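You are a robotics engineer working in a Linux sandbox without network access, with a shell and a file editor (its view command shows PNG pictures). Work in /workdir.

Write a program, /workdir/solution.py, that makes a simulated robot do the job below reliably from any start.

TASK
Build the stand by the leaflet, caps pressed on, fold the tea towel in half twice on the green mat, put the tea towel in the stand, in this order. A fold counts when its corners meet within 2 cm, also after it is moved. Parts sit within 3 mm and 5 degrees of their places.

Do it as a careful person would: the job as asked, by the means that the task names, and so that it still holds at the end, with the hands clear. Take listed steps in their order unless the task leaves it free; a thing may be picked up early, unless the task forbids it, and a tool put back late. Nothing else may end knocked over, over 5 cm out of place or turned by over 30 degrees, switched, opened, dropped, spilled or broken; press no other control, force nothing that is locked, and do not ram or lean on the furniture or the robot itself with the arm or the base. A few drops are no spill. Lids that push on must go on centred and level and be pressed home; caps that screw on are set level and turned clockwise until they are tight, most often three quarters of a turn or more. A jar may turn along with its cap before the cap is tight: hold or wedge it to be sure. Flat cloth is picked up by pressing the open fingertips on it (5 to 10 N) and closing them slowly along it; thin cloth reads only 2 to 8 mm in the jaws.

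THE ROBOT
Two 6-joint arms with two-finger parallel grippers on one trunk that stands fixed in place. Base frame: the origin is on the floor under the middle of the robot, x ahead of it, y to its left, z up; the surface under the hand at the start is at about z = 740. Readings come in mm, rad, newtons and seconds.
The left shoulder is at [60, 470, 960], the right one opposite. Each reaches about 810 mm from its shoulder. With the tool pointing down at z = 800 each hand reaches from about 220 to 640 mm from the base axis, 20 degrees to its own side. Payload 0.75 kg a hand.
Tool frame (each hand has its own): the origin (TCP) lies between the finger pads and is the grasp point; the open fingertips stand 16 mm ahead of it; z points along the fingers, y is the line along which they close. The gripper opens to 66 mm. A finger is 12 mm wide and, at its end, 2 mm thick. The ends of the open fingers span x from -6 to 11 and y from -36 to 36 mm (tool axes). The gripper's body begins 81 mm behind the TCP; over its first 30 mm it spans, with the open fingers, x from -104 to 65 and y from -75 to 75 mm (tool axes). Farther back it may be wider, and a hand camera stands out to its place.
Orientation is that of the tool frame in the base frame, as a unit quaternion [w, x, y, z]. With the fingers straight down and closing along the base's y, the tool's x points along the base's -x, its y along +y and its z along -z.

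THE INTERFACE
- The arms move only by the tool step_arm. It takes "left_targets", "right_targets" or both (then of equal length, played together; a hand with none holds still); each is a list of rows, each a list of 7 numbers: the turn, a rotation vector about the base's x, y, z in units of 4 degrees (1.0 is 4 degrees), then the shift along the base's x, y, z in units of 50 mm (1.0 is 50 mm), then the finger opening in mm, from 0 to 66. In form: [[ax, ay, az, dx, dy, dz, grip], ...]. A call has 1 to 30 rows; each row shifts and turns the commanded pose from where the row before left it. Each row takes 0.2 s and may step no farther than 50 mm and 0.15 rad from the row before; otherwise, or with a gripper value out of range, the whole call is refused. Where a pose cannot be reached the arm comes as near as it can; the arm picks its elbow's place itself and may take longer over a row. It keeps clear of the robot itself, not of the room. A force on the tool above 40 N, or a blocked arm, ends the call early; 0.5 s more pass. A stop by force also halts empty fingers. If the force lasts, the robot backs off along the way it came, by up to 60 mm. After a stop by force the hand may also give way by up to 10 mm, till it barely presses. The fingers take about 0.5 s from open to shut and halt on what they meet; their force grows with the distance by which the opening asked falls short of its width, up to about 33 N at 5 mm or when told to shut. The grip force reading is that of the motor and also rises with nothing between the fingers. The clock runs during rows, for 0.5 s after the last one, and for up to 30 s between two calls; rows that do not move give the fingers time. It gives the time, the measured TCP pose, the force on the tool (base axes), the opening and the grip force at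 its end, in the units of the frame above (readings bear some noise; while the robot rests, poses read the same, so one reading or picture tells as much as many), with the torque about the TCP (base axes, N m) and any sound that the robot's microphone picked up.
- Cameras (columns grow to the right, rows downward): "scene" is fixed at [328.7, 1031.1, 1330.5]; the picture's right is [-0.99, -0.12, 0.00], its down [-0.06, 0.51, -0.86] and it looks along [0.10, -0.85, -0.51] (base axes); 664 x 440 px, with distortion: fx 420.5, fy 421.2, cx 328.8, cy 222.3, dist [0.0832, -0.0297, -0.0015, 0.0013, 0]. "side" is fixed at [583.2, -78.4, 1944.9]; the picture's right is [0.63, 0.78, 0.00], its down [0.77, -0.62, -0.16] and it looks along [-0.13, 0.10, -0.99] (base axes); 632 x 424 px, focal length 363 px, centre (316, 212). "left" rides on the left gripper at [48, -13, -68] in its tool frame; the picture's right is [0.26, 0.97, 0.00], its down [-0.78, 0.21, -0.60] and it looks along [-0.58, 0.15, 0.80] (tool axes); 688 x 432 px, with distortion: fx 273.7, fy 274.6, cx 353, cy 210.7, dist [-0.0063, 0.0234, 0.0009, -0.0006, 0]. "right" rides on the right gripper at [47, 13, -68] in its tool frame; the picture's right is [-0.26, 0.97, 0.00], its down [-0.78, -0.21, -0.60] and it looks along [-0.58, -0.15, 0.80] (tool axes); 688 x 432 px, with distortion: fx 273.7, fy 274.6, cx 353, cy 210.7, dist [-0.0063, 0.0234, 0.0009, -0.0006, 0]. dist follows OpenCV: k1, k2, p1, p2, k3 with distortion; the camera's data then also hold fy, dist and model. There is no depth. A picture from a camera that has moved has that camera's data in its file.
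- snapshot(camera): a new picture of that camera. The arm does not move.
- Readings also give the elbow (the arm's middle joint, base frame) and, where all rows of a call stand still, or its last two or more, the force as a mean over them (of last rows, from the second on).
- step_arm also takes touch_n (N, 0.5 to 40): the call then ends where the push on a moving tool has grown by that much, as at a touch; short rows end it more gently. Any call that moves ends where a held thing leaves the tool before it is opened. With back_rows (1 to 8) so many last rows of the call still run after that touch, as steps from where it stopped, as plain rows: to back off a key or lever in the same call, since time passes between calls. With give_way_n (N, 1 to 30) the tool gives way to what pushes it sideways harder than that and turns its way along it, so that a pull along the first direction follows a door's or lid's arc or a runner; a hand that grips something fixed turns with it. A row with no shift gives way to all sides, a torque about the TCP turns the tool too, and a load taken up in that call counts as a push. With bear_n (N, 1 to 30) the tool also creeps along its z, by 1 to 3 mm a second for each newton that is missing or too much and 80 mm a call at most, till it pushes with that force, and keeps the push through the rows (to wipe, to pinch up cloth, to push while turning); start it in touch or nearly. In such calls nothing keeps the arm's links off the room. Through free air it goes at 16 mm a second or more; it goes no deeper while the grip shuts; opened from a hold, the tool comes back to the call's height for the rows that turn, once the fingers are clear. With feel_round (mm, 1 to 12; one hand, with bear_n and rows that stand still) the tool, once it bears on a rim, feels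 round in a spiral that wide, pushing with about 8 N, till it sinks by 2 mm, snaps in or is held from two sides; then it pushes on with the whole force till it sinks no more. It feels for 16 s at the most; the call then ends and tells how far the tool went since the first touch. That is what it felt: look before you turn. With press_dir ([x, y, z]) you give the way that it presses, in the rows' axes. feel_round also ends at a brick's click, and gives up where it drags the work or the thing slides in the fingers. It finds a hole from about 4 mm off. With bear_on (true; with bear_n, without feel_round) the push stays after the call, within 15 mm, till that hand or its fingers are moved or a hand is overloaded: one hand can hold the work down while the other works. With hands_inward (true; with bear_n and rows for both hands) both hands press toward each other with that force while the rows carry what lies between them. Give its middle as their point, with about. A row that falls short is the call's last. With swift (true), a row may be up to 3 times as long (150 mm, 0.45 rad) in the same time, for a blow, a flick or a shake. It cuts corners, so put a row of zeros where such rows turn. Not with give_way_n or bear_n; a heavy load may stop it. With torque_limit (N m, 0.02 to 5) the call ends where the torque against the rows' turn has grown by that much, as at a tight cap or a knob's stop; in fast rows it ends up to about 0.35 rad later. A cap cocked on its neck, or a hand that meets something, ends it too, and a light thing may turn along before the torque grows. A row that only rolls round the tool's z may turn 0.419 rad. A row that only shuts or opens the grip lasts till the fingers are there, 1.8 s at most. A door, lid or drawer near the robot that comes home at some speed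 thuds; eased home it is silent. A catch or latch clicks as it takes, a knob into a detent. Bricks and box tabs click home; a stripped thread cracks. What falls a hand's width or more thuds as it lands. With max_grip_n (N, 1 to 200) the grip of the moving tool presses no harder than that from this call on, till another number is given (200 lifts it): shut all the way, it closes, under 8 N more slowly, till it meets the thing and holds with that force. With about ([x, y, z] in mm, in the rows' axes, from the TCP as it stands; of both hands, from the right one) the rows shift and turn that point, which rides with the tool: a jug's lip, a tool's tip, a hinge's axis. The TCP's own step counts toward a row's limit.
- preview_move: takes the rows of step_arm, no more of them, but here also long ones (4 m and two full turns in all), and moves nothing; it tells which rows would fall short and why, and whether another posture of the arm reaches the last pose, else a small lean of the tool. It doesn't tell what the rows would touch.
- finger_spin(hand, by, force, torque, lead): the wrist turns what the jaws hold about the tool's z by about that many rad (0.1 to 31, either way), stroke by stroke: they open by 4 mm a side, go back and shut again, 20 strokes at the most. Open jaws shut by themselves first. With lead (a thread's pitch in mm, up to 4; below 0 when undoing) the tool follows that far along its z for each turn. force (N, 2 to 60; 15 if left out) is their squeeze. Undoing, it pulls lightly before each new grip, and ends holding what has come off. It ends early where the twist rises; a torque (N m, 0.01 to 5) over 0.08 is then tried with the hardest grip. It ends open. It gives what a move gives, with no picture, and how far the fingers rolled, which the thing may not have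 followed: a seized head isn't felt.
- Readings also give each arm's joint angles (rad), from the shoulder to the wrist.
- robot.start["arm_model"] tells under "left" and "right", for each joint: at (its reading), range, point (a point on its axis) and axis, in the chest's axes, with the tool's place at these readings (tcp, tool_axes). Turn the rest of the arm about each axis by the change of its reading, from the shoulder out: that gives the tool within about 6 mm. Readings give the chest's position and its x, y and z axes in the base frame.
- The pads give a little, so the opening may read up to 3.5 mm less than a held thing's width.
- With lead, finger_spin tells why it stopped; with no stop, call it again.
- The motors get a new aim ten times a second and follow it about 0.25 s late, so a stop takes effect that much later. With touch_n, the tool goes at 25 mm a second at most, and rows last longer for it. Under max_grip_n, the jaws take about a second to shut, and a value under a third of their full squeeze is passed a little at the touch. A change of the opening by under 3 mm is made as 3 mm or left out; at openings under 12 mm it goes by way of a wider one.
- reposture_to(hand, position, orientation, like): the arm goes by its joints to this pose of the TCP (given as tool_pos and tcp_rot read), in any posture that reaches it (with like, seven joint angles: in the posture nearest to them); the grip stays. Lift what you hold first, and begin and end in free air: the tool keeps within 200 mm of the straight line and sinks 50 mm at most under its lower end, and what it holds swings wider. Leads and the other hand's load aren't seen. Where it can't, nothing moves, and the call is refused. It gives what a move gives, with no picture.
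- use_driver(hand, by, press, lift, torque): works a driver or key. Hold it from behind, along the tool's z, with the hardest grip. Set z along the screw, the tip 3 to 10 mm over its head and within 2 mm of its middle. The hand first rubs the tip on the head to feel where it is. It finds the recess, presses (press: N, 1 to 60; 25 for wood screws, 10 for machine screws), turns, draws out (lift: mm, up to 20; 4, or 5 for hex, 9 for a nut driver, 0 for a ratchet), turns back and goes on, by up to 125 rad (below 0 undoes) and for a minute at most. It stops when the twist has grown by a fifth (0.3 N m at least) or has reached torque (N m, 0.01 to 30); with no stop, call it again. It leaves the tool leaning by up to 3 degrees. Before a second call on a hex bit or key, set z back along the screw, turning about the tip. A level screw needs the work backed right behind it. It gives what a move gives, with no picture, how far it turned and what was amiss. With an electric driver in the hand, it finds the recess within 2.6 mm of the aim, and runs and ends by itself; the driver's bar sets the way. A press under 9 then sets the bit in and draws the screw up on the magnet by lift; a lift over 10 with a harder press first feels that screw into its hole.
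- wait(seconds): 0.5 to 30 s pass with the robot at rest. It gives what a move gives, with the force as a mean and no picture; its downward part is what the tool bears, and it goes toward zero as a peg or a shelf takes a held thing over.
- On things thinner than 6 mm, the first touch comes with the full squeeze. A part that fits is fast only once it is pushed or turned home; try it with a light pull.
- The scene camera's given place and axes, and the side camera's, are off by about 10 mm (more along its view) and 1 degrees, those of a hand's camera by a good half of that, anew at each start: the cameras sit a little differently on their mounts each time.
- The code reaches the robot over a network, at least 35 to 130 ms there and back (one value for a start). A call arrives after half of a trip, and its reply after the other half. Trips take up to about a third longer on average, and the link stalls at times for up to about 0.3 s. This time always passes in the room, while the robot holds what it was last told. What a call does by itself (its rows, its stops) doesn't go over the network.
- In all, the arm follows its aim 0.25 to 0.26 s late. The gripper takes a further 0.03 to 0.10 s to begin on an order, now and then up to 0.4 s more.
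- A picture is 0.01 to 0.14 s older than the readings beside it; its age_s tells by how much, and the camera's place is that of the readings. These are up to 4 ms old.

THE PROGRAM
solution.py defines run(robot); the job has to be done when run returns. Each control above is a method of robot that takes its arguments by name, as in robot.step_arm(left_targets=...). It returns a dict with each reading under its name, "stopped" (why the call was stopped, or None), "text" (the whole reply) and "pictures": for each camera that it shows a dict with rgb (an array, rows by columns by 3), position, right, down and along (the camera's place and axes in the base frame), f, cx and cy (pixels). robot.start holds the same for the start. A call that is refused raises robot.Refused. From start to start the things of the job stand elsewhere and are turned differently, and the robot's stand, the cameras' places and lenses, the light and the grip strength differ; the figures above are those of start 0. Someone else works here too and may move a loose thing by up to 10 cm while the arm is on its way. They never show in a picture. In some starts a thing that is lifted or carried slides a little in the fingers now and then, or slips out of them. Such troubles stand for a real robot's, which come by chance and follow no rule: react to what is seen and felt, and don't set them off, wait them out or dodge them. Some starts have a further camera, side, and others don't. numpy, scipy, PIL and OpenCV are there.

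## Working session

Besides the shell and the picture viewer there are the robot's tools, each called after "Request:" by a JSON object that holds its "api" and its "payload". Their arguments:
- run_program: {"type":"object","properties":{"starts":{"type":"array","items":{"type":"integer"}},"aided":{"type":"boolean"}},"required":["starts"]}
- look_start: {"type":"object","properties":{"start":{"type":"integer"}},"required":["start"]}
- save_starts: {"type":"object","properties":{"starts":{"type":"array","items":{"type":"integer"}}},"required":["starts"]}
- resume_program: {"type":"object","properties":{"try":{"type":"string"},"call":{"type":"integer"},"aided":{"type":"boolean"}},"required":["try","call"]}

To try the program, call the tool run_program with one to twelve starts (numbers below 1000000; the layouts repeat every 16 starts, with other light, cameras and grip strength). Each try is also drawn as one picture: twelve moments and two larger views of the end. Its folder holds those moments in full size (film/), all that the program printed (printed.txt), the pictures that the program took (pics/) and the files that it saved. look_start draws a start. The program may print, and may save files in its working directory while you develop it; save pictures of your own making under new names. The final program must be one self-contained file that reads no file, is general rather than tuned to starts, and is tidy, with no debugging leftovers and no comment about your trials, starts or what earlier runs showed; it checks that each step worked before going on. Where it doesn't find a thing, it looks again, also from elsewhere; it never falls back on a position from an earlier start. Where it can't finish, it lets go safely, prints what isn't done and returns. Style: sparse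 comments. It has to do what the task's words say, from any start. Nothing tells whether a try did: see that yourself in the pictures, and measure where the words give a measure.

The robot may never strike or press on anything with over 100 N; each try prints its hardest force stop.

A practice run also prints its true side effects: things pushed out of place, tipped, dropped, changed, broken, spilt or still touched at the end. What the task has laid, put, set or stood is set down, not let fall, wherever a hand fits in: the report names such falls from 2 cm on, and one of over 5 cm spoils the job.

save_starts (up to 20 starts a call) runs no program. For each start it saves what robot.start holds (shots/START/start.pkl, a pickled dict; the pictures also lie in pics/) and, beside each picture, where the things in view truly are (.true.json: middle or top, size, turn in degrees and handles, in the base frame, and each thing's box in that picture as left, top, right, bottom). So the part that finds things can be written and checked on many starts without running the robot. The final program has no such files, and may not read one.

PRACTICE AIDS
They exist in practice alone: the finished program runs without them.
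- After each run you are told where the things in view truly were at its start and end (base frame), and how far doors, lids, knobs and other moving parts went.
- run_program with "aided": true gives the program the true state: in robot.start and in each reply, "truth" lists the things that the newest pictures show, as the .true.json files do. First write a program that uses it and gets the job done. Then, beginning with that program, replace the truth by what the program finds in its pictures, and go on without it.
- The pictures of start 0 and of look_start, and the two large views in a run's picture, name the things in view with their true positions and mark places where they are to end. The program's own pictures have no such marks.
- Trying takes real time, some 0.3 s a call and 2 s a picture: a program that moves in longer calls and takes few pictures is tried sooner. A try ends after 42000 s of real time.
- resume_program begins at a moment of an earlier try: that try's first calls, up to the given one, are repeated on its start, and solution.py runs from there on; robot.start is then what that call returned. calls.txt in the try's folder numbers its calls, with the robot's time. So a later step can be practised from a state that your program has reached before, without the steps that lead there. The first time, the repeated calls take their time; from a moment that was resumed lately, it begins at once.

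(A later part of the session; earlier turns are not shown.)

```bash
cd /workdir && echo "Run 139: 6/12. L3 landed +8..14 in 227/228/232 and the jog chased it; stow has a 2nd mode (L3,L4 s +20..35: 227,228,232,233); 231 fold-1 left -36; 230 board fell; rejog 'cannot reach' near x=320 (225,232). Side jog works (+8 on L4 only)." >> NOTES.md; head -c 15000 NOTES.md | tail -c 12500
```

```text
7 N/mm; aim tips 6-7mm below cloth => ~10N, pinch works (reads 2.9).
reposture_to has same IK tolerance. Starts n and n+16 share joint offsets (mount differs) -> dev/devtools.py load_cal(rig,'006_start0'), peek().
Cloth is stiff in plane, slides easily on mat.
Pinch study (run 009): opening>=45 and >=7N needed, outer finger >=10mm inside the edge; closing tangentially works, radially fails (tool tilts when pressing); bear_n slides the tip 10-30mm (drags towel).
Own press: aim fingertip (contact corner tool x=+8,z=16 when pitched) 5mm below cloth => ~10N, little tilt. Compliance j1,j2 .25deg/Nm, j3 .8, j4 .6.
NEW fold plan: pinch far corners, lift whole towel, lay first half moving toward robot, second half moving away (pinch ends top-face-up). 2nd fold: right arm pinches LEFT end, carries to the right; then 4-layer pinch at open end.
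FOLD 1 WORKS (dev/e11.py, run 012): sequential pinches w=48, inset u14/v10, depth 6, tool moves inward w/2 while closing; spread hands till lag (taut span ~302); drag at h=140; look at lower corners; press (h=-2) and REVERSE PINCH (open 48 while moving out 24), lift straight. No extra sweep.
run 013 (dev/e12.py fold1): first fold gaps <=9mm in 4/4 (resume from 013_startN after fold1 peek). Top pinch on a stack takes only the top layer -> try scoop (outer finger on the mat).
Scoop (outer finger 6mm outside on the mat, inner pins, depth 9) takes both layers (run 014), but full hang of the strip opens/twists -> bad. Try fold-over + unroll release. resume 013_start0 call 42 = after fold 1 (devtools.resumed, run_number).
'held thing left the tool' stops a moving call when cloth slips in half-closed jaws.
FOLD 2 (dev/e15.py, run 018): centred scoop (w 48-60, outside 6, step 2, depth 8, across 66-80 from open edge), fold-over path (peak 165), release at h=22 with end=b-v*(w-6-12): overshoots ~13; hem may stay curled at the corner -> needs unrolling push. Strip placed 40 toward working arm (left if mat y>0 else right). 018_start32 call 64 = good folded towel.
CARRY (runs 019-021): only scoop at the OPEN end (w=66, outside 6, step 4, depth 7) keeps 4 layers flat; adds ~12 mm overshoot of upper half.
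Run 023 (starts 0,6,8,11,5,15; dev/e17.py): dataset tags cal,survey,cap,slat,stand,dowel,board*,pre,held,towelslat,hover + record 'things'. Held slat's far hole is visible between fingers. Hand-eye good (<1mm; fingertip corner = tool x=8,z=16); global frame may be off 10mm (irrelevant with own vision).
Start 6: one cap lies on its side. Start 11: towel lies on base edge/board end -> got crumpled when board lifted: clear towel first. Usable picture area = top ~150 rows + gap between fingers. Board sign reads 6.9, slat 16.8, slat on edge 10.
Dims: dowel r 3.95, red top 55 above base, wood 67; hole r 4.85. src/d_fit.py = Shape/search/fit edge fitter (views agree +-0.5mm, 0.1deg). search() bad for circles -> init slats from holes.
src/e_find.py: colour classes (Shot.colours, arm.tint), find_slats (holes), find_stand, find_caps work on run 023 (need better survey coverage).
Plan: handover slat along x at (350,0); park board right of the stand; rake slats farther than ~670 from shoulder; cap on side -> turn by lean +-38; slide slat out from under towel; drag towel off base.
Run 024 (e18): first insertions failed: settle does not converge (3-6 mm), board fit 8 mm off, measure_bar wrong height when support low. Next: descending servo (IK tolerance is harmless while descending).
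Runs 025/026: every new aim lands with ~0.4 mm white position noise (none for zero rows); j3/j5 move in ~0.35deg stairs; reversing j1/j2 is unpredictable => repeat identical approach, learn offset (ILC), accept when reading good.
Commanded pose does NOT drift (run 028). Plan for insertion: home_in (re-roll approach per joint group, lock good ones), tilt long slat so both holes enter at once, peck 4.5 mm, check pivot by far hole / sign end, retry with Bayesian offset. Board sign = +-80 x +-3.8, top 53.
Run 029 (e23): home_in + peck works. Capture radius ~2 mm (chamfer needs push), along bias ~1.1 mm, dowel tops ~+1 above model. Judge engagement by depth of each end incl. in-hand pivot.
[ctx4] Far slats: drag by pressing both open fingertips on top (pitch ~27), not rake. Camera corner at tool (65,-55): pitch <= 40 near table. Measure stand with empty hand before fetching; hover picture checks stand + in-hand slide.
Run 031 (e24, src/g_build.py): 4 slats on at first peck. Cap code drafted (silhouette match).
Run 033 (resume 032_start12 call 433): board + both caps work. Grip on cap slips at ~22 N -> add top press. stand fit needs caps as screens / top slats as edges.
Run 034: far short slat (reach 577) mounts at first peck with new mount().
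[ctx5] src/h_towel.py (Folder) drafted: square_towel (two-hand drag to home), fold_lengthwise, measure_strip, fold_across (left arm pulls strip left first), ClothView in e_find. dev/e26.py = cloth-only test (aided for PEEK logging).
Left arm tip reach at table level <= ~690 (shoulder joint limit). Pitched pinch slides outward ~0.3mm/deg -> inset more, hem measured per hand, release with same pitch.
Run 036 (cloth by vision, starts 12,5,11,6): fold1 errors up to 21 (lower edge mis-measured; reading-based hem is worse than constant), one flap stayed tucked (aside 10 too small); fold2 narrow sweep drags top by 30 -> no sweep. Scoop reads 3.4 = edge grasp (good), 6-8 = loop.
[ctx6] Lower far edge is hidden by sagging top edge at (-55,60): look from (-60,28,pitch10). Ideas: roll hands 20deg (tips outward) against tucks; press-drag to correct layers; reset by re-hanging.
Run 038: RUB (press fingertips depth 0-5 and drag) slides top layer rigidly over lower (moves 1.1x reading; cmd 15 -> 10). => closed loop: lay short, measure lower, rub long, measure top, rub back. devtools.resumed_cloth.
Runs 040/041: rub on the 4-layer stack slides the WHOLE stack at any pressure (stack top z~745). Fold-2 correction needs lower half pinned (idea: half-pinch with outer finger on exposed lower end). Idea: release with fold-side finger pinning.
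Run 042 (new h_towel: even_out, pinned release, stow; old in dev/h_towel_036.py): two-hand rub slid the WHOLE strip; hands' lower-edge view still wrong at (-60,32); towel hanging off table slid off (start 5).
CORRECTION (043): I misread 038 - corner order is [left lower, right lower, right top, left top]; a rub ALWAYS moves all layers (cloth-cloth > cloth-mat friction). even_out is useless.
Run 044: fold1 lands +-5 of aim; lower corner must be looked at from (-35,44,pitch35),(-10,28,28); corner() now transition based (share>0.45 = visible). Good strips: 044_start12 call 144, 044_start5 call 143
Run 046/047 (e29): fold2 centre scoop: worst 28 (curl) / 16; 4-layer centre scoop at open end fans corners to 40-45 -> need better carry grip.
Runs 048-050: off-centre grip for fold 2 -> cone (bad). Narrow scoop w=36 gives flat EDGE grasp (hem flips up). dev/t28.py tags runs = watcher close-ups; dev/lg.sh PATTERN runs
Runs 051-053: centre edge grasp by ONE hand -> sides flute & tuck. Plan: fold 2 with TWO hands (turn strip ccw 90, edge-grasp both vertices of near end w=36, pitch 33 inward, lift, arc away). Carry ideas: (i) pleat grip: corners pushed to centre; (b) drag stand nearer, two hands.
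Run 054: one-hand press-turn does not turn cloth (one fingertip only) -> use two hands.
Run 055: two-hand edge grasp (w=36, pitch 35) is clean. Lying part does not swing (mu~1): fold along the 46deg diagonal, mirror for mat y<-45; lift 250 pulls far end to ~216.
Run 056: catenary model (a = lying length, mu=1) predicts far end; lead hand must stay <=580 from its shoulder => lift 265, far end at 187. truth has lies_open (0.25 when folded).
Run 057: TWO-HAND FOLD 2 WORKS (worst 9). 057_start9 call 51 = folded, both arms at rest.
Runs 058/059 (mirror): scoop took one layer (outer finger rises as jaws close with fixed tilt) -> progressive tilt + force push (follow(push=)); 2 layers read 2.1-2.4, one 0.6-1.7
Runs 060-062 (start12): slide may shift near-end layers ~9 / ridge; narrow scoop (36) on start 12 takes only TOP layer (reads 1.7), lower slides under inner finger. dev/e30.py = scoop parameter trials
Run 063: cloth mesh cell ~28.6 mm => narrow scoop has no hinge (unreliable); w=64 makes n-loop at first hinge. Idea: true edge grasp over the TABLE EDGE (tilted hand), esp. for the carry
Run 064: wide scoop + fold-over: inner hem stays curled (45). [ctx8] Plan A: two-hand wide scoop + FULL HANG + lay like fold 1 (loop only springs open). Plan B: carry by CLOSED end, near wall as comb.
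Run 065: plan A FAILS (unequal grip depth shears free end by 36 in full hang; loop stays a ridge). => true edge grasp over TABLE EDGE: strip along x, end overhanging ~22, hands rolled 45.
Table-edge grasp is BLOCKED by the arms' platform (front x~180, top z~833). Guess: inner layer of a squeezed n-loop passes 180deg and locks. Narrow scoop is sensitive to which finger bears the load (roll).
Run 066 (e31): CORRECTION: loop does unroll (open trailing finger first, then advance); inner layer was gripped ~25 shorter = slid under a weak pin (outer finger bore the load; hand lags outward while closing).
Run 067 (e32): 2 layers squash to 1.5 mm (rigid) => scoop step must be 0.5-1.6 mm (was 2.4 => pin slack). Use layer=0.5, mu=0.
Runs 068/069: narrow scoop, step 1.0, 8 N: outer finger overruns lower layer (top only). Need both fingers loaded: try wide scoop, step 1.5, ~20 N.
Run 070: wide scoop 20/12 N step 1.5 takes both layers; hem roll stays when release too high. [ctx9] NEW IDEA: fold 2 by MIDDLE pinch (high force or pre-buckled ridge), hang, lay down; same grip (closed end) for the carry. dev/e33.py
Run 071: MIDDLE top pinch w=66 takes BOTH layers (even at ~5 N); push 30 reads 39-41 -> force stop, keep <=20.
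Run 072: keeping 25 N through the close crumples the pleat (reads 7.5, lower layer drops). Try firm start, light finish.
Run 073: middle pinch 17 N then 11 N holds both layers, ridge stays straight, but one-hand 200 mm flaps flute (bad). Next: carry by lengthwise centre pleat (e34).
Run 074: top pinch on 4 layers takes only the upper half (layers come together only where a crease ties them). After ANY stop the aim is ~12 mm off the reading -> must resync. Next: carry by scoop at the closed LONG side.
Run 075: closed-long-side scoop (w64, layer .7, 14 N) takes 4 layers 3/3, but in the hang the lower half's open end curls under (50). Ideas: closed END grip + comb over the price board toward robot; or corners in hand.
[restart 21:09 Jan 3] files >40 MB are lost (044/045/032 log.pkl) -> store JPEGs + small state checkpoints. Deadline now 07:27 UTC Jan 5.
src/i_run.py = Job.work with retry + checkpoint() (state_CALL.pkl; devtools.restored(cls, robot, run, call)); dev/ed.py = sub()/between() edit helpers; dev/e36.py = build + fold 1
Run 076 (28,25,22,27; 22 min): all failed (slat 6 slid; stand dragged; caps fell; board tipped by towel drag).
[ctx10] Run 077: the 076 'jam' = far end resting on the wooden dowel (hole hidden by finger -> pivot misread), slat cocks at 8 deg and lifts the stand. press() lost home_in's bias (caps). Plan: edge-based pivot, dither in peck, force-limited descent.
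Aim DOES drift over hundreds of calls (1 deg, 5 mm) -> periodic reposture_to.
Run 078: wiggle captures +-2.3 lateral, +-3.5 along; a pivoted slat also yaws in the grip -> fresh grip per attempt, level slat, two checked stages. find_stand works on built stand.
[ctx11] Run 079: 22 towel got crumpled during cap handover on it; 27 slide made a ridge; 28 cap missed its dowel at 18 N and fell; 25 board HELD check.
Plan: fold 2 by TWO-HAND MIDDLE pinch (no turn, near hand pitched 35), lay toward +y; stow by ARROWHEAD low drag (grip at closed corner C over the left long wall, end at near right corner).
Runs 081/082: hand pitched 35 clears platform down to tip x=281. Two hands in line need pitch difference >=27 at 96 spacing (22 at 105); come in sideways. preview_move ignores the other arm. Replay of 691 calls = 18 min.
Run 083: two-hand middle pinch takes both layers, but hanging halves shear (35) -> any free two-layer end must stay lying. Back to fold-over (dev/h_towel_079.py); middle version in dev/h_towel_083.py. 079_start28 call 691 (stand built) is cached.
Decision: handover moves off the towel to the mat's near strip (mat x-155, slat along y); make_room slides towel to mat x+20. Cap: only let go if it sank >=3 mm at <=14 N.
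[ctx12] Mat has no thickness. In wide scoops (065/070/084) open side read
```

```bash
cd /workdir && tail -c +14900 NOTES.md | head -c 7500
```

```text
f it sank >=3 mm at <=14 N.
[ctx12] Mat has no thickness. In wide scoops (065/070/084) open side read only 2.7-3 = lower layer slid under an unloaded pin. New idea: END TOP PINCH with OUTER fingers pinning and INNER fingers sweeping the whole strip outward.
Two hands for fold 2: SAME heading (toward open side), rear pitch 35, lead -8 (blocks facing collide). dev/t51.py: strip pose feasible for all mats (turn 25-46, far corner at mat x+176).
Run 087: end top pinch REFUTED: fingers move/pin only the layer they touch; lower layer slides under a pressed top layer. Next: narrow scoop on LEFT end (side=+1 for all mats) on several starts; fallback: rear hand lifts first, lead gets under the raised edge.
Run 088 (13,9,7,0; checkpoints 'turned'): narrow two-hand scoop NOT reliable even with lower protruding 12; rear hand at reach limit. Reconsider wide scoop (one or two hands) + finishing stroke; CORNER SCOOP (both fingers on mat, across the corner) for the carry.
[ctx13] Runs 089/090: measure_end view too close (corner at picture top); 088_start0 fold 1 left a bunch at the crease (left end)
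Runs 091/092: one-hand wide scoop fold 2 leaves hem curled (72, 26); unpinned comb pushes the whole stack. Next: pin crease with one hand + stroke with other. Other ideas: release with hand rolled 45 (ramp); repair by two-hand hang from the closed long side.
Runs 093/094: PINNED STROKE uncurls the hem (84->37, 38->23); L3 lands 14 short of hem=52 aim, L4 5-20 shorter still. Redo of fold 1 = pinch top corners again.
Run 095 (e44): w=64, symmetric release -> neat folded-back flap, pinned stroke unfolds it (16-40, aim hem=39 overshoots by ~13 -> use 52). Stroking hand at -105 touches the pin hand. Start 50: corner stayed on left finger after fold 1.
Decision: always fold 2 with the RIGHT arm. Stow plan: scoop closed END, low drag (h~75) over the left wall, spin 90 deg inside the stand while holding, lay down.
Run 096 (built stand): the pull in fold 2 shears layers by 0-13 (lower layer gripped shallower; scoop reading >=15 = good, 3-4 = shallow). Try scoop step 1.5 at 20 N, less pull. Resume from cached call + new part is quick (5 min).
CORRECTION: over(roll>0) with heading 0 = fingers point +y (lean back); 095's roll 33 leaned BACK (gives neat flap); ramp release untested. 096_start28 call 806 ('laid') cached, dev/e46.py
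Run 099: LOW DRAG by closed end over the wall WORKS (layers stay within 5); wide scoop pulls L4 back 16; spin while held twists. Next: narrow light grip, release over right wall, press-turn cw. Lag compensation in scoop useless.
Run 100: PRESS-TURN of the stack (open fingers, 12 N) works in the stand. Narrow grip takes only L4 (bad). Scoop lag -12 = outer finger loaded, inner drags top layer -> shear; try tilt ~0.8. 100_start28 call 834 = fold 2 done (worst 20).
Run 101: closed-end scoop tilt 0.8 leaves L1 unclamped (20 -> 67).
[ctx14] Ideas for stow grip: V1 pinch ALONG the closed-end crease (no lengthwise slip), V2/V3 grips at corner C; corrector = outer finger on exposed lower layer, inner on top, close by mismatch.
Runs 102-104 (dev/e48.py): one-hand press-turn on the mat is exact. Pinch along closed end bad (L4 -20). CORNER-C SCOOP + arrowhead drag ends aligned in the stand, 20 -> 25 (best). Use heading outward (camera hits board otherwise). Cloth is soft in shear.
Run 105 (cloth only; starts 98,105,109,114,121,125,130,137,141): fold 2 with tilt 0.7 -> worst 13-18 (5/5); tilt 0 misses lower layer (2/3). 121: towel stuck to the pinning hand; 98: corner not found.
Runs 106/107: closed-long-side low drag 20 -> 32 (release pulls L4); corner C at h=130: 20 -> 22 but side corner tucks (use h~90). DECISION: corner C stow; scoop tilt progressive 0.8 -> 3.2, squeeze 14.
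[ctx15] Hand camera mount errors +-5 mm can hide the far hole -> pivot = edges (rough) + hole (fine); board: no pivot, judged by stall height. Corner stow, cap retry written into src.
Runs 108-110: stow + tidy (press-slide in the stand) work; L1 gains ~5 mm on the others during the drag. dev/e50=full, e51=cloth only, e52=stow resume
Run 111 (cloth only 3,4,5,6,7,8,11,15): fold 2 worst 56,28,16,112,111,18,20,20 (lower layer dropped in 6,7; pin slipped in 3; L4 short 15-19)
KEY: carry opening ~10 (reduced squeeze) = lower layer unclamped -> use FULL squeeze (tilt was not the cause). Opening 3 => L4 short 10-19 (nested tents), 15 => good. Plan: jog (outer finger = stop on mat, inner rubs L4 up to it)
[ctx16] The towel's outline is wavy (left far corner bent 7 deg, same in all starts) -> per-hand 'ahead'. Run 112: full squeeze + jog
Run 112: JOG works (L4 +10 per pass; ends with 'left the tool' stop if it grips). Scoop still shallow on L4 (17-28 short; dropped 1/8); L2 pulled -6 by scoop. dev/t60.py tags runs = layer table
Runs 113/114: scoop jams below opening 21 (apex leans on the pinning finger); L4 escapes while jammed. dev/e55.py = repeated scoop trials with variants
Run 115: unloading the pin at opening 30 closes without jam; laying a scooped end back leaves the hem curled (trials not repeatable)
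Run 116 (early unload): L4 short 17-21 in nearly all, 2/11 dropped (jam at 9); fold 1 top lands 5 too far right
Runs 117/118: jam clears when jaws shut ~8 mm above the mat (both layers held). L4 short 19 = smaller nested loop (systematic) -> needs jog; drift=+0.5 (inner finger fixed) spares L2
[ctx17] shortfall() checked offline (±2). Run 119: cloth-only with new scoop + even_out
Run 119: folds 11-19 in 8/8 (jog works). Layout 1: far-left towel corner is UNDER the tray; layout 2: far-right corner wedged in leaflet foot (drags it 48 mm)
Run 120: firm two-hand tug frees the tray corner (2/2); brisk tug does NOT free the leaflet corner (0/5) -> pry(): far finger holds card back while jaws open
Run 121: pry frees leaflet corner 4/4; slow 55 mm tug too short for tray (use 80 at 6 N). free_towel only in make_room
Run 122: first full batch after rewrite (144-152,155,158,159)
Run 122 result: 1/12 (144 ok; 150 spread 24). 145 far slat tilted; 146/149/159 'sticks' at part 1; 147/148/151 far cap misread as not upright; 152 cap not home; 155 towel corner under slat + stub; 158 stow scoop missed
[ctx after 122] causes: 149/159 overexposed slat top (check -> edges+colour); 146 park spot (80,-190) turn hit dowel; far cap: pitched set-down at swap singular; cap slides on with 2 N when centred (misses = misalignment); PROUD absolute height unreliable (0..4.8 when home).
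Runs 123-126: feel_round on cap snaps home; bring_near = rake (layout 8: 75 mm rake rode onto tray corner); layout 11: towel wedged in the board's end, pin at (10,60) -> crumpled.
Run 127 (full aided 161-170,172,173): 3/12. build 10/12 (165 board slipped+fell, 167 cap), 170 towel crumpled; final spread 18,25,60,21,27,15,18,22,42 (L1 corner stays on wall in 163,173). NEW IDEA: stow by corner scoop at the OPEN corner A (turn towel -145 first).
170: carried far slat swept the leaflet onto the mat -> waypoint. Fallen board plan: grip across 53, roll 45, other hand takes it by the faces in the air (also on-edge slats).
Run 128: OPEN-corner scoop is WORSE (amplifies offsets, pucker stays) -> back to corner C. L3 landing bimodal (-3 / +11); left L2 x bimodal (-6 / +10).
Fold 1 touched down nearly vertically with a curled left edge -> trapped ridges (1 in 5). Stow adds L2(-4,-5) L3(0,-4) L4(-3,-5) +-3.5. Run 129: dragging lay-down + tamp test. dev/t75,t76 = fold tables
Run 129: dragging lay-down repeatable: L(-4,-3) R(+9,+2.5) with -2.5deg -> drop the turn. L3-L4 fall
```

```bash
cd /workdir/dev && cat > t104.py <<'E'
import re,sys,glob,numpy as np
for r in sys.argv[1:]:
  for d in sorted(glob.glob(f'/workdir/runs/{r}*')):
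    L=open(d+'/log.txt').read().split('\n'); f=lambda v:''.join(f'{x:4.0f}' for x in v)
    def pk(tag,k=-1):
        P=[l for l in L if re.match(rf'PEEK \d+ {tag} ',l)]
        return np.array(eval(P[k].split()[3]),float) if P else None
    if pk('done') is None: continue
    a,b,lo,op,le,do=pk('end',0),pk('scooped'),pk('low'),pk('opened'),pk('left'),pk('done')
    sc=[l.replace('[',' ').split()[2] for l in L if l.startswith('SCOOP ')]
    far=[l for l in L if l.startswith('FAR [')][-1].replace('[',' ').replace(']',' ').split()
    print(d[14:17],d[-3:],'R',f((a[2]-a[1])[:2]),'| scoop L3',f((b[2]-a[2])[1:]),'L4',f((b[1]-a[1])[1:]),'| low',f((lo[2]-lo[0])[1:]),f((lo[1]-lo[0])[1:]),'| left',f((le[2]-le[0])[1:]),f((le[1]-le[0])[1:]),'| done',f((do[2]-do[0])[1:2]),f((do[1]-do[0])[1:2]),'L1 moved',f([le[0,1]-lo[0,1],do[0,1]-le[0,1]]),sc,far[1][:3],far[-1])
E
python3 t104.py 135 138 139
```

```text
135 195 R   11   3 | scoop L3   19   3 L4   23   2 | low  -82  19  -80  11 | left  -65  21  -74  23 | done   -5  -17 L1 moved   -1   0 ['2.9'] 275 2.9
135 197 R   12   4 | scoop L3   24  16 L4   25  10 | low  -73  10  -78   7 | left   -9   9  -30  23 | done   -8  -23 L1 moved    0   0 ['3.9'] 271 3.7
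135 198 R    5   0 | scoop L3   23   7 L4   23   1 | low  -84  18  -82   9 | left   -9   9  -44  26 | done   -8  -32 L1 moved    0   2 ['3.6'] 283 3.6
135 199 R   -6   1 | scoop L3   11   8 L4   21   4 | low  -55  43  -83   7 | left  -26   2  -34  24 | done  -26  -29 L1 moved    0   1 ['3.1'] 274 3.1
135 207 R    9   0 | scoop L3   23   1 L4   23   0 | low  -79  17  -76   8 | left   -3  16  -25  20 | done   -2  -18 L1 moved    0   1 ['3.4'] 279 3.4
135 210 R   12   9 | scoop L3   18  29 L4   26  18 | low  -81  41  -87  32 | left  -66  25  -79  14 | done   -5  -11 L1 moved    2   1 ['4.3'] 267 4.3
138 208 R   13   3 | scoop L3   39  42 L4   29   3 | low  -27  39  -79  12 | left  -27  25  -81  11 | done   17  -20 L1 moved    0   2 ['2.2', '4.3'] 286 4.3
138 209 R    9   4 | scoop L3   17  10 L4   22   1 | low  -77  20  -79   9 | left  -10  19  -27  24 | done   -7  -21 L1 moved    0   0 ['3.5'] 281 3.5
138 211 R    8   1 | scoop L3   25   1 L4   25   0 | low  -77  10  -76   6 | left  -73   9  -82   7 | done    0  -15 L1 moved   -3   0 ['3.'] 283 3.0
138 212 R    5  -3 | scoop L3   15  -2 L4   19   0 | low  -83   8  -77   7 | left    0   5  -36  23 | done    0  -25 L1 moved   -4   0 ['3.4'] 285 3.4
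138 213 R   12   3 | scoop L3   23  18 L4   25  11 | low  -79  33  -78  15 | left   -7   6  -26  22 | done   -7  -21 L1 moved    0   0 ['3.6'] 275 3.6
138 214 R    6  -1 | scoop L3   18  -1 L4   21   3 | low  -83   8  -79  11 | left    2   7  -29  20 | done    1  -20 L1 moved   -6   2 ['3.1'] 287 3.1
138 217 R   11   0 | scoop L3   22   8 L4   28   5 | low  -78  26  -76  17 | left   -7  15  -31  25 | done   -5  -19 L1 moved    0   1 ['4.6'] 277 4.2
138 218 R    9   0 | scoop L3   23   6 L4   25   0 | low  -83  16  -79  11 | left   -4  11  -25  20 | done   -5  -23 L1 moved    0   0 ['3.1'] 282 3.1
138 220 R   12  12 | scoop L3    5   8 L4   20   1 | low  -97  20  -91   4 | left  -55  22  -75  13 | done    3   -2 L1 moved    1  -4 ['5.5'] 273 3.6
138 221 R   10   2 | scoop L3   18  -1 L4   25   0 | low  -80  10  -75   9 | left  -71  12  -76  12 | done    3  -13 L1 moved    1  -1 ['3.1'] 282 3.1
139 222 R    8   0 | scoop L3   21   1 L4   22   1 | low  -76  13  -76   9 | left    0  12  -27  19 | done    1  -17 L1 moved   -7   1 ['3.8'] 286 3.8
139 223 R   12   2 | scoop L3   19   1 L4   23   0 | low  -79  20  -77  10 | left   -1   6  -22  21 | done   -1  -16 L1 moved    0   0 ['3.5'] 283 3.5
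139 224 R   18   5 | scoop L3   14   0 L4   25   1 | low  -81  13  -78   8 | left   -1   4  -41  24 | done   -3  -30 L1 moved   -2   1 ['3.6'] 285 3.6
139 225 R    6   4 | scoop L3   16   0 L4   21   4 | low  -78  11  -81  10 | left  -12  22  -25  18 | done   -7  -23 L1 moved    0   1 ['3.'] 285 3.0
139 226 R    6   1 | scoop L3   22   0 L4   24   1 | low  -73  10  -76   7 | left    1   4  -24  22 | done    1  -18 L1 moved    0   0 ['3.3'] 282 3.3
139 227 R   12   1 | scoop L3   20   5 L4   23   0 | low  -85  18  -75   7 | left  -80   7  -75  11 | done    8  -11 L1 moved    1   1 ['3.2'] 285 2.9
139 228 R    9  -1 | scoop L3   25   4 L4   23   0 | low  -69  13  -69   7 | left  -76   7  -74   7 | done   14   -8 L1 moved    0   0 ['3.'] 286 3.0
139 229 R   11   0 | scoop L3   30  16 L4   24  13 | low  -79  28  -79  18 | left   -9   8  -28  22 | done   -9  -23 L1 moved    0   1 ['3.8'] 278 3.5
139 231 R    2   7 | scoop L3   24  41 L4   12   0 | low  -76  51  -92   6 | left  -67  17 -102   7 | done    6  -12 L1 moved    0   0 ['4.7'] 268 4.3
139 232 R    7   2 | scoop L3   19  -1 L4   22   0 | low  -72  11  -73   7 | left  -77   6  -79   7 | done   13   -9 L1 moved   -3   1 ['3.1'] 286 3.1
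139 233 R    9   3 | scoop L3   20   9 L4   24   0 | low  -79  24  -74   6 | left  -61  20  -72  20 | done   -6  -20 L1 moved    0   0 ['3.1'] 284 3.1
```

```bash
cd /workdir/dev && grep -E "^(SCOOP3|CLOSED|INSIDE)" ../runs/139*/log.txt | cut -c13-150 | grep -v "^start2\(25\|32\).*INSIDE.*xx" | awk '{k=$1; if (c[k]++<1 || $1 !~ /INSIDE/) print}' | cut -c6-130; cat > t105.py <<'E'
from lib import *
ims=[];lab=[]
for r in sys.argv[1:]:
    S=shots(r)
    s=[s for s in S if s.tag=='closed'][-1]
    l=[l for l in open(rundir(r)+'/log.txt') if l.startswith('CLOSED')][-1]
    xy=[float(v) for v in l.split('[')[1].split(']')[0].split()]
    ims.append(ortho(s,np.array(xy[:2])+[10,30],70,cell=0.5)); lab.append(r[9:])
    s=[s for s in S if s.tag=='stowed'][1]
    c=towel_of(s)
    l=[l for l in open(rundir(r)+'/log.txt') if l.startswith('STAND')][-1]
    xy=[float(v) for v in l.split('[')[1].split(']')[0].split()]
    ims.append(ortho(s,xy,140,cell=1,z=757)); lab.append(r[9:])
grid(ims,cols=4,labels=lab)
E
python3 t105.py 139_start227 139_start228 139_start232 139_start233 139_start223 139_start226
```

```text
222/log.txt:CLOSED [ 387.56 -205.11  741.  ] 46.39 0.81 moved [-4.31 -3.73]
222/log.txt:SCOOP3 [ 1.9   1.7   0.5  14.9   1.62 -1.49  0.11]
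222/log.txt:INSIDE [ 11.56 -17.81] 86.0 74.01 0.85 [ -65.   77.  127.   22. -104.  -58.   88. -113.]
223/log.txt:CLOSED [ 510.59 -181.79  741.  ] 38.0 0.76 moved [-6.25 33.22]
223/log.txt:SCOOP3 [ 1.8   2.2   0.5  14.2   0.02 -3.89 -1.54]
223/log.txt:INSIDE [ 11.1  -24.62] 58.0 82.28 0.68 [ -79.   58.  120.   31.  -97.  -81.  101. -107.]
224/log.txt:CLOSED [ 485.64 -162.64  741.  ] 41.0 0.75 moved [-5.26 26.09]
224/log.txt:SCOOP3 [ 2.9  -0.4   0.5  15.6  -1.88 -2.47 -1.92]
224/log.txt:INSIDE [ 16.96 -12.73] 68.0 76.14 0.68 [ -63.   79.  131.   31.  -97.  -57.   97. -105.]
225/log.txt:CLOSED [ 396.58 -281.19  741.  ] 42.06 0.63 moved [3.43 0.86]
225/log.txt:SCOOP3 [ 1.6   0.3  -1.5  15.3  -0.84 -1.24 -1.09]
225/log.txt:INSIDE [ 14.51 -18.39] 76.0 74.48 0.81 [ -63.   76.  130.   22. -101.  -59.   92. -113.]
226/log.txt:CLOSED [ 498.94 -284.45  741.  ] 41.0 0.6 moved [ 5.63 -0.92]
226/log.txt:SCOOP3 [ 1.8  -1.3  -1.5  14.7   1.19 -1.92 -0.44]
226/log.txt:INSIDE [ 19.54 -25.89] 74.0 77.35 0.75 [ -63.   64.  132.   21.  -93.  -72.  102. -116.]
227/log.txt:CLOSED [ 395.55 -148.54  741.  ] 35.0 0.66 moved [-4.5  1.5]
227/log.txt:SCOOP3 [ 1.8   1.1  -0.7  15.2   0.51 -0.83 -0.35]
227/log.txt:INSIDE [  7.11 -17.59] 70.0 73.56 0.7 [ -69.   78.  123.   21. -109.  -56.   83. -113.]
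228/log.txt:CLOSED [ 409.02 -141.03  741.  ] 30.5 0.62 moved [-10.93  20.42]
228/log.txt:SCOOP3 [ 3.6   0.2  -0.8  11.9   2.06 -2.24 -0.65]
228/log.txt:INSIDE [  7.5  -17.43] 70.0 74.85 0.76 [ -71.   76.  122.   24. -107.  -59.   86. -111.]
229/log.txt:CLOSED [ 512.1  -311.57  741.  ] 41.0 0.72 moved [ 6.93 -3.8 ]
229/log.txt:SCOOP3 [ 1.7   0.3  -0.4  16.9  -0.86 -0.93 -0.29]
229/log.txt:INSIDE [18.57 -3.9 ] 70.0 76.58 0.69 [-62.  87. 132.  41. -95. -49. 100. -95.]
231/log.txt:CLOSED [ 387.84 -304.2   741.  ] 53.89 0.85 moved [ 1.69 -2.37]
231/log.txt:SCOOP3 [ 2.3   1.   -0.7  14.3  -0.01 -2.04 -1.05]
231/log.txt:INSIDE [ 13.69 -14.76] 100.0 79.44 0.79 [ -72.   72.  125.   36.  -97.  -65.   99. -102.]
232/log.txt:CLOSED [ 372.19 -237.03  741.  ] 50.14 0.88 moved [-7.54  1.3 ]
232/log.txt:SCOOP3 [ 1.8  -0.5  -1.7  13.4  -3.16 -1.75 -1.17]
232/log.txt:INSIDE [ 9.31 -9.65] 94.0 74.51 0.79 [ -68.   85.  124.   31. -106.  -50.   87. -104.]
233/log.txt:CLOSED [ 439.38 -224.94  741.  ] 43.0 0.56 moved [-5.33  6.64]
233/log.txt:SCOOP3 [ 0.5   2.6   0.3  13.8  -1.09 -1.83 -0.48]
233/log.txt:CLOSED [ 441.64 -218.58  741.  ] 49.0 0.49 moved [0.75 9.59]
233/log.txt:SCOOP3 [ 3.8   1.1   0.2  15.3   4.69 -0.04  1.32]
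233/log.txt:INSIDE [ 19.   -10.77] 84.0 70.42 0.61 [ -52.   89.  137.   22.  -99.  -43.   90. -110.]
```

View /workdir/view/a.png

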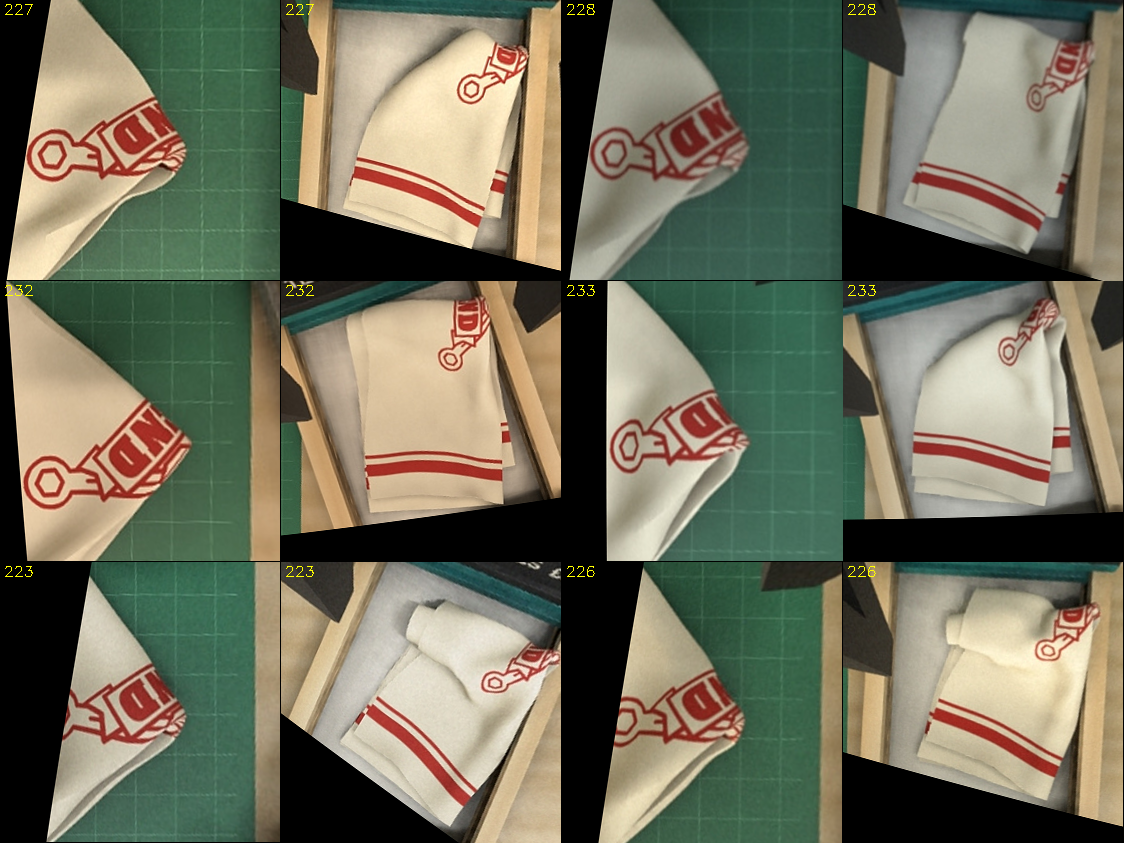

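```bash
cd /workdir && sed -n 1,135p src/c_shot.py
```

```text
# ---------------------------------------------------------------- pictures

UNSEEN, DARK, RED, TEAL, GREEN, WOOD, PALE = range(7)
CREAM = np.array([1.04, 1.0, 0.89])
FINGER = (np.array([[8.5, 0, 16.5], [8.5, 2.5, 16.5], [-6.5, 0, 16], [-34, 8, -46], [-30, 10, -80],
                    [20, 24, -36], [16, 11, -21], [10, 60, -70]]),
          np.array([[17, 18, -29], [17, 45, -33], [14, 75, -44], [20, 10, -62], [10, 60, -70]]))


class Shot:
    """A picture of a hand camera, with the camera's calibrated pose."""

    def __init__(self, picture, arm):
        self.arm, self.opening = arm, arm.opening
        self.rgb = np.ascontiguousarray(picture['rgb'])
        self.lens = np.array([[picture['f'], 0, picture['cx']], [0, picture.get('fy', picture['f']), picture['cy']], [0, 0, 1]])
        self.dist = np.array(picture.get('dist', np.zeros(5)), float)
        self.read = arm.ik(camera_pose(picture) @ inverse(arm.mount))
        self.locate()
        self.smooth = cv2.GaussianBlur(self.rgb.astype(np.float32), (0, 0), 0.6)
        self.clear = self.beside_fingers()

    def locate(self):
        self.camera = self.arm.true_camera(self.read)
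        self.tool = self.arm.fk(self.read + self.arm.offsets(self.read))

    def beside_fingers(self):
        mask = np.ones(self.rgb.shape[:2], np.uint8)
        for hull, side in itertools.product(FINGER, (-1, 1)):
            local = apply(inverse(self.camera) @ self.tool, (hull + [0, self.opening / 2, 0]) * [1, side, 1])
            pixels = local[:, :2] / np.maximum(local[:, 2:], 2) * np.diag(self.lens)[:2] + self.lens[:2, 2]
            cv2.fillConvexPoly(mask, cv2.convexHull(pixels.round().astype(np.int32)), 0)
        return cv2.erode(mask, np.ones((5, 5)), borderValue=0)

    def cover(self, solids, pose):
        """The pixels that convex solids, each given by points on it, cover at pose."""
        mask = np.zeros_like(self.clear)
        for points in solids:
            points = apply(pose, points)
            ahead = points[(points - self.camera[:3, 3]) @ self.camera[:3, 2] > 10]
            if len(ahead):
                cv2.fillConvexPoly(mask, cv2.convexHull((8 * self.project(ahead)).round().astype(np.int32)), 1, shift=3)
        return mask

    def without(self, solids, pose):
        """The same picture with the pixels of those solids left out."""
        other = copy.copy(self)
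        other.clear = self.clear & (1 - cv2.dilate(self.cover(solids, pose), np.ones((15, 15))))
        other.__dict__.pop('colours', None)
        return other

    def tinted(self):
        """Red, green and blue without the colour cast; red that is burnt out is guessed from the other two."""
        red, green, blue = np.moveaxis(self.smooth * self.arm.tint + 1, -1, 0)
        return np.where(self.smooth[..., 0] > 243, np.maximum(red, green * np.sqrt(green / blue)), red), green, blue

    def colours(self):
        """The colour class of each pixel."""
        red, green, blue = self.tinted()
        bright = green > 0.5 * np.percentile(green[self.clear > 0], 95)
        warm, glare = np.log(red / blue), self.smooth[..., :2].min(2) > 235
        classes = np.select(
            [(red > 1.7 * green) & (red > 45), (red < 0.68 * green) & (blue > 0.87 * green) & (green > 30),
             (red < 0.72 * green) & (green > 30), (warm > 0.24) & (red > green) & (red > 60), bright & (red > 0.92 * green) | glare],
            [RED, TEAL, GREEN, WOOD, PALE], DARK)
        return classes.astype(np.uint8) * self.clear

    def colour_at(self, points):
        return lookup(self.colours, self.project(points), cv2.INTER_NEAREST)

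    def project(self, points):
        """Pixels of points in the base frame; far outside the picture for points beside or behind it."""
        local = (np.asarray(points, float) - self.camera[:3, 3]) @ self.camera[:3, :3]
        depth = np.maximum(local[..., 2], 1e-3)
        x, y = np.clip(local[..., 0] / depth, -3, 3), np.clip(local[..., 1] / depth, -3, 3)
        k1, k2, p1, p2, k3 = self.dist
        r2 = np.minimum(x * x + y * y, 3.0)
        radial = 1 + r2 * (k1 + r2 * (k2 + r2 * k3))
        u = x * radial + 2 * p1 * x * y + p2 * (r2 + 2 * x * x)
        v = y * radial + p1 * (r2 + 2 * y * y) + 2 * p2 * x * y
        pixels = np.stack([u * self.lens[0, 0] + self.lens[0, 2], v * self.lens[1, 1] + self.lens[1, 2]], -1)
        return np.where(local[..., 2:] > 1, pixels, -1e4)

    def rays(self, pixels):
        flat = cv2.undistortPoints(np.asarray(pixels, float).reshape(-1, 1, 2), self.lens, self.dist)[:, 0]
        return np.c_[flat, np.ones(len(flat))] @ self.camera[:3, :3].T

    def on_plane(self, pixels, z):
        rays = self.rays(pixels)
        return self.camera[:3, 3] + rays * ((z - self.camera[2, 3]) / np.minimum(rays[:, 2:], -1e-3))


def lookup(image, pixels, smooth=cv2.INTER_LINEAR):
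    """Values of an image at pixels of any shape; zero outside it."""
    grid = np.asarray(pixels, np.float32)
    flat = grid if grid.ndim == 3 else grid.reshape(-1, 1, 2)
    return cv2.remap(image, flat, None, smooth).reshape(grid.shape[:-1] + image.shape[2:])


class Chart:
    """A level grid of points, for seeing pictures as from straight above."""

    def __init__(self, low, high, cell):
        self.low, self.cell = np.array(low[:2], float), cell
        self.x, self.y = np.meshgrid(np.arange(low[0], high[0], cell), np.arange(low[1], high[1], cell))

    def pixels(self, shot, z):
        return shot.project(np.stack([self.x, self.y, np.full_like(self.x, z)], -1))

    def colours(self, shots, z):
        """Colour classes at height z, each from the picture that sees the spot best."""
        classes, best = np.zeros(self.x.shape, np.uint8), np.full(self.x.shape, np.inf)
        for shot in shots:
            x, y, height = shot.camera[:3, 3] - z * UP
            seen = lookup(shot.colours, self.pixels(shot, z), cv2.INTER_NEAREST)
            cost = np.where(seen > 0, ((self.x - x) ** 2 + (self.y - y) ** 2 + height ** 2) / height, np.inf)
            classes, best = np.where(cost < best, seen, classes), np.minimum(cost, best)
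        return classes

    def place(self, cells):
        return self.low + self.cell * np.asarray(cells, float)

    def cells(self, points):
        return (np.asarray(points, float)[..., :2] - self.low) / self.cell


# ---------------------------------------------------------------- self-calibration

CLOTH = TABLE + 1.0
ERROR_SPREAD = np.array([2, 1, 1, 4, 3, 3, 5, 5, 5, 0.5, 0.5, 0.5, 0.03, 0.05, 0.3, 0.3])
```

```bash
cd /workdir/dev && cat > t106.py <<'E'
# collect 'open' / 'near1' / 'stowed' shots with truth into one small pickle
from lib import *
import re
out=[]
for d in sorted(sum([glob.glob(f'/workdir/runs/{r}*') for r in sys.argv[1:]],[])):
    L=open(d+'/log.txt').read().split('\n')
    if not any(l.startswith('OPEN') for l in L): continue
    S={s.n:s for s in shots(d) if s.tag in('open','near1','stowed')}
    st=[e for e in records(d,'stand')]
    stand=st[-1][2] if st else None
    far=max([0]+[k for k,m in enumerate(L) if m.startswith('FAR [')])
    for i,l in enumerate(L):
        m=re.match(r'   shot (\d+) \w+ (open|near1|stowed) ',l)
        if not m: continue
        s=S[int(m[1])]; pose=None
        if m[2]=='open' and L[i+1].startswith('OPEN'):
            q=L[i+1]; xy=[float(v) for v in q.split('[')[1].split(']')[0].split()]; ang=float(q.split(']')[1].split()[0])
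            pose=frame([*xy,741 if s.arm.name=='left' else 753],rz(rad(ang)))
        if m[2]=='stowed':
            q=[x for x in L[i:] if x.startswith('INSIDE')][0]; xy=[float(v) for v in q.split('[')[1].split(']')[0].split()]; ang=float(q.split(']')[1].split()[0])
            pose=frame(at_height(apply(stand,[*xy,0]),753),rz(rad(ang)))
        out.append(dict(run=d[14:17]+d[-3:],tag=m[2],shot=s,pose=pose,stand=stand,two=i<far,truth=towel_of(s)))
for o in out:
    for k in list(vars(o['shot'])):
        if k in ('smooth','colours','truth'): delattr(o['shot'],k)
pickle.dump(out,open('/tmp/cloth.pkl','wb')); print(len(out))
E
time python3 t106.py 134 135 138 139; ls -la /tmp/cloth.pkl
```

```text
bash: 21038 Killed                     python3 t106.py 134 135 138 139

real	4m52.982s
user	0m36.941s
sys	1m18.996s
ls: cannot access '/tmp/cloth.pkl': No such file or directory
```

```bash
cd /workdir/dev && cat >> lib.py <<'E'
def raw_records(r):
    with open(rundir(r)+'/log.pkl','rb') as f:
        while True:
            try: yield pickle.load(f)
            except Exception: return
def shot_of(e):
    global _S0
    _S0=_S0 or start(0)
    _,n,t,h,pic,err,mount,op,truth=e
    pic=dict(pic); pic['rgb']=pic['rgb'] if pic['rgb'].ndim==3 else cv2.imdecode(pic['rgb'],1)[...,::-1].copy()
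    a=Arm(h,_S0); a.errors=err; a.mount=mount; a.opening=op; a.tint=pic['tint']
    s=Shot(pic,a); s.tag=t; s.n=n; s.truth=truth; return s
E
cat > t106.py <<'E'
# collect cloth shots with truth into dev/cloth.pkl: RUNS
from lib import *
import re
out=[]; TAGS=('open','near1','stowed','side')
for d in sorted(sum([glob.glob(f'/workdir/runs/{r}*') for r in sys.argv[1:]],[])):
    L=open(d+'/log.txt').read().split('\n')
    if not any(l.startswith('OPEN') for l in L): continue
    S={}; stand=None
    for e in raw_records(d):
        if e[0]=='shot' and e[2] in TAGS: S[e[1]]=e
        if e[0]=='stand': stand=e[2]
    far=max([0]+[k for k,m in enumerate(L) if m.startswith('FAR [')])
    for i,l in enumerate(L):
        m=re.match(r'   shot (\d+) \w+ (open|near1|stowed) ',l)
        if not m: continue
        e=S[int(m[1])]; pose=None
        if m[2]=='open' and L[i+1].startswith('OPEN'):
            q=L[i+1]; xy=[float(v) for v in q.split('[')[1].split(']')[0].split()]; ang=float(q.split(']')[1].split()[0])
            pose=frame([*xy,741 if e[3]=='left' else 753],rz(rad(ang)))
        if m[2]=='stowed':
            q=[x for x in L[i:] if x.startswith('INSIDE')][0]; xy=[float(v) for v in q.split('[')[1].split(']')[0].split()]; ang=float(q.split(']')[1].split()[0])
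            pose=frame(at_height(apply(stand,[*xy,0]),753),rz(rad(ang)))
        tw=[np.array(t['own_corners']) for t in e[8] or [] if t['name']=='tea towel']
        out.append(dict(run=d[14:17]+'_'+d[-3:],tag=m[2],rec=e[:8]+(None,),pose=pose,stand=stand,two=i<far,truth=tw[0] if tw else None))
pickle.dump(out,open('/tmp/cloth.pkl','wb')); print(len(out))
E
time python3 t106.py 134 135 138 139; ls -la /tmp/cloth.pkl; grep -n "def packed" -A4 ../src/a_geom.py
```

```text
579
-rw-r--r-- 1 agent agent 52320713 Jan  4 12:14 /tmp/cloth.pkl
22:def packed(rgb):  #dev
23-    return cv2.imencode('.jpg', np.ascontiguousarray(rgb[..., ::-1]), [cv2.IMWRITE_JPEG_QUALITY, 95, cv2.IMWRITE_JPEG_SAMPLING_FACTOR, 0x111111])[1]  #dev
24-def keep(*a):  #dev
25-    if LOG:  #dev
26-        with open('log.pkl', 'ab') as f:  #dev
real	0m2.159s
user	0m1.205s
sys	0m0.891s
```

```bash
cd /workdir/dev && cat > t107.py <<'E'
from lib import *
D=pickle.load(open('/tmp/cloth.pkl','rb'))
last={}
for o in D:
    if o['tag']=='open' and o['pose'] is not None and not o['two']: last[o['run'],o['rec'][3]]=o
ims=[];lab=[]
for (r,h),o in list(last.items())[int(sys.argv[1]):int(sys.argv[2])]:
    s=shot_of(o['rec']); T=raised(o['pose'],3)
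    x,y=np.meshgrid(np.arange(10,-45,-0.5),np.arange(5,-90,-0.5),indexing='ij')
    P=s.project(apply(T,np.stack([x,y,0*x],-1)))
    g=np.log(lookup(s.smooth,P)[...,2]+20)
    g=cv2.GaussianBlur(g,(0,0),sigmaX=3,sigmaY=0.8)
    d=np.abs(np.gradient(g,axis=0))*2
    c=o['truth'][[0,3,2,1]]; q=apply(inverse(T),c); q=q[:,0]-q[:,0].max()
    ims.append(np.clip(d*4000,0,255).astype(np.uint8)); lab.append(f"{r[4:]}{h[0]}"+''.join(f' {-v:.0f}' for v in q))
grid(ims,cols=6,labels=lab,scale=1.15)
E
python3 t107.py 0 42
```

```text
(no output)
```

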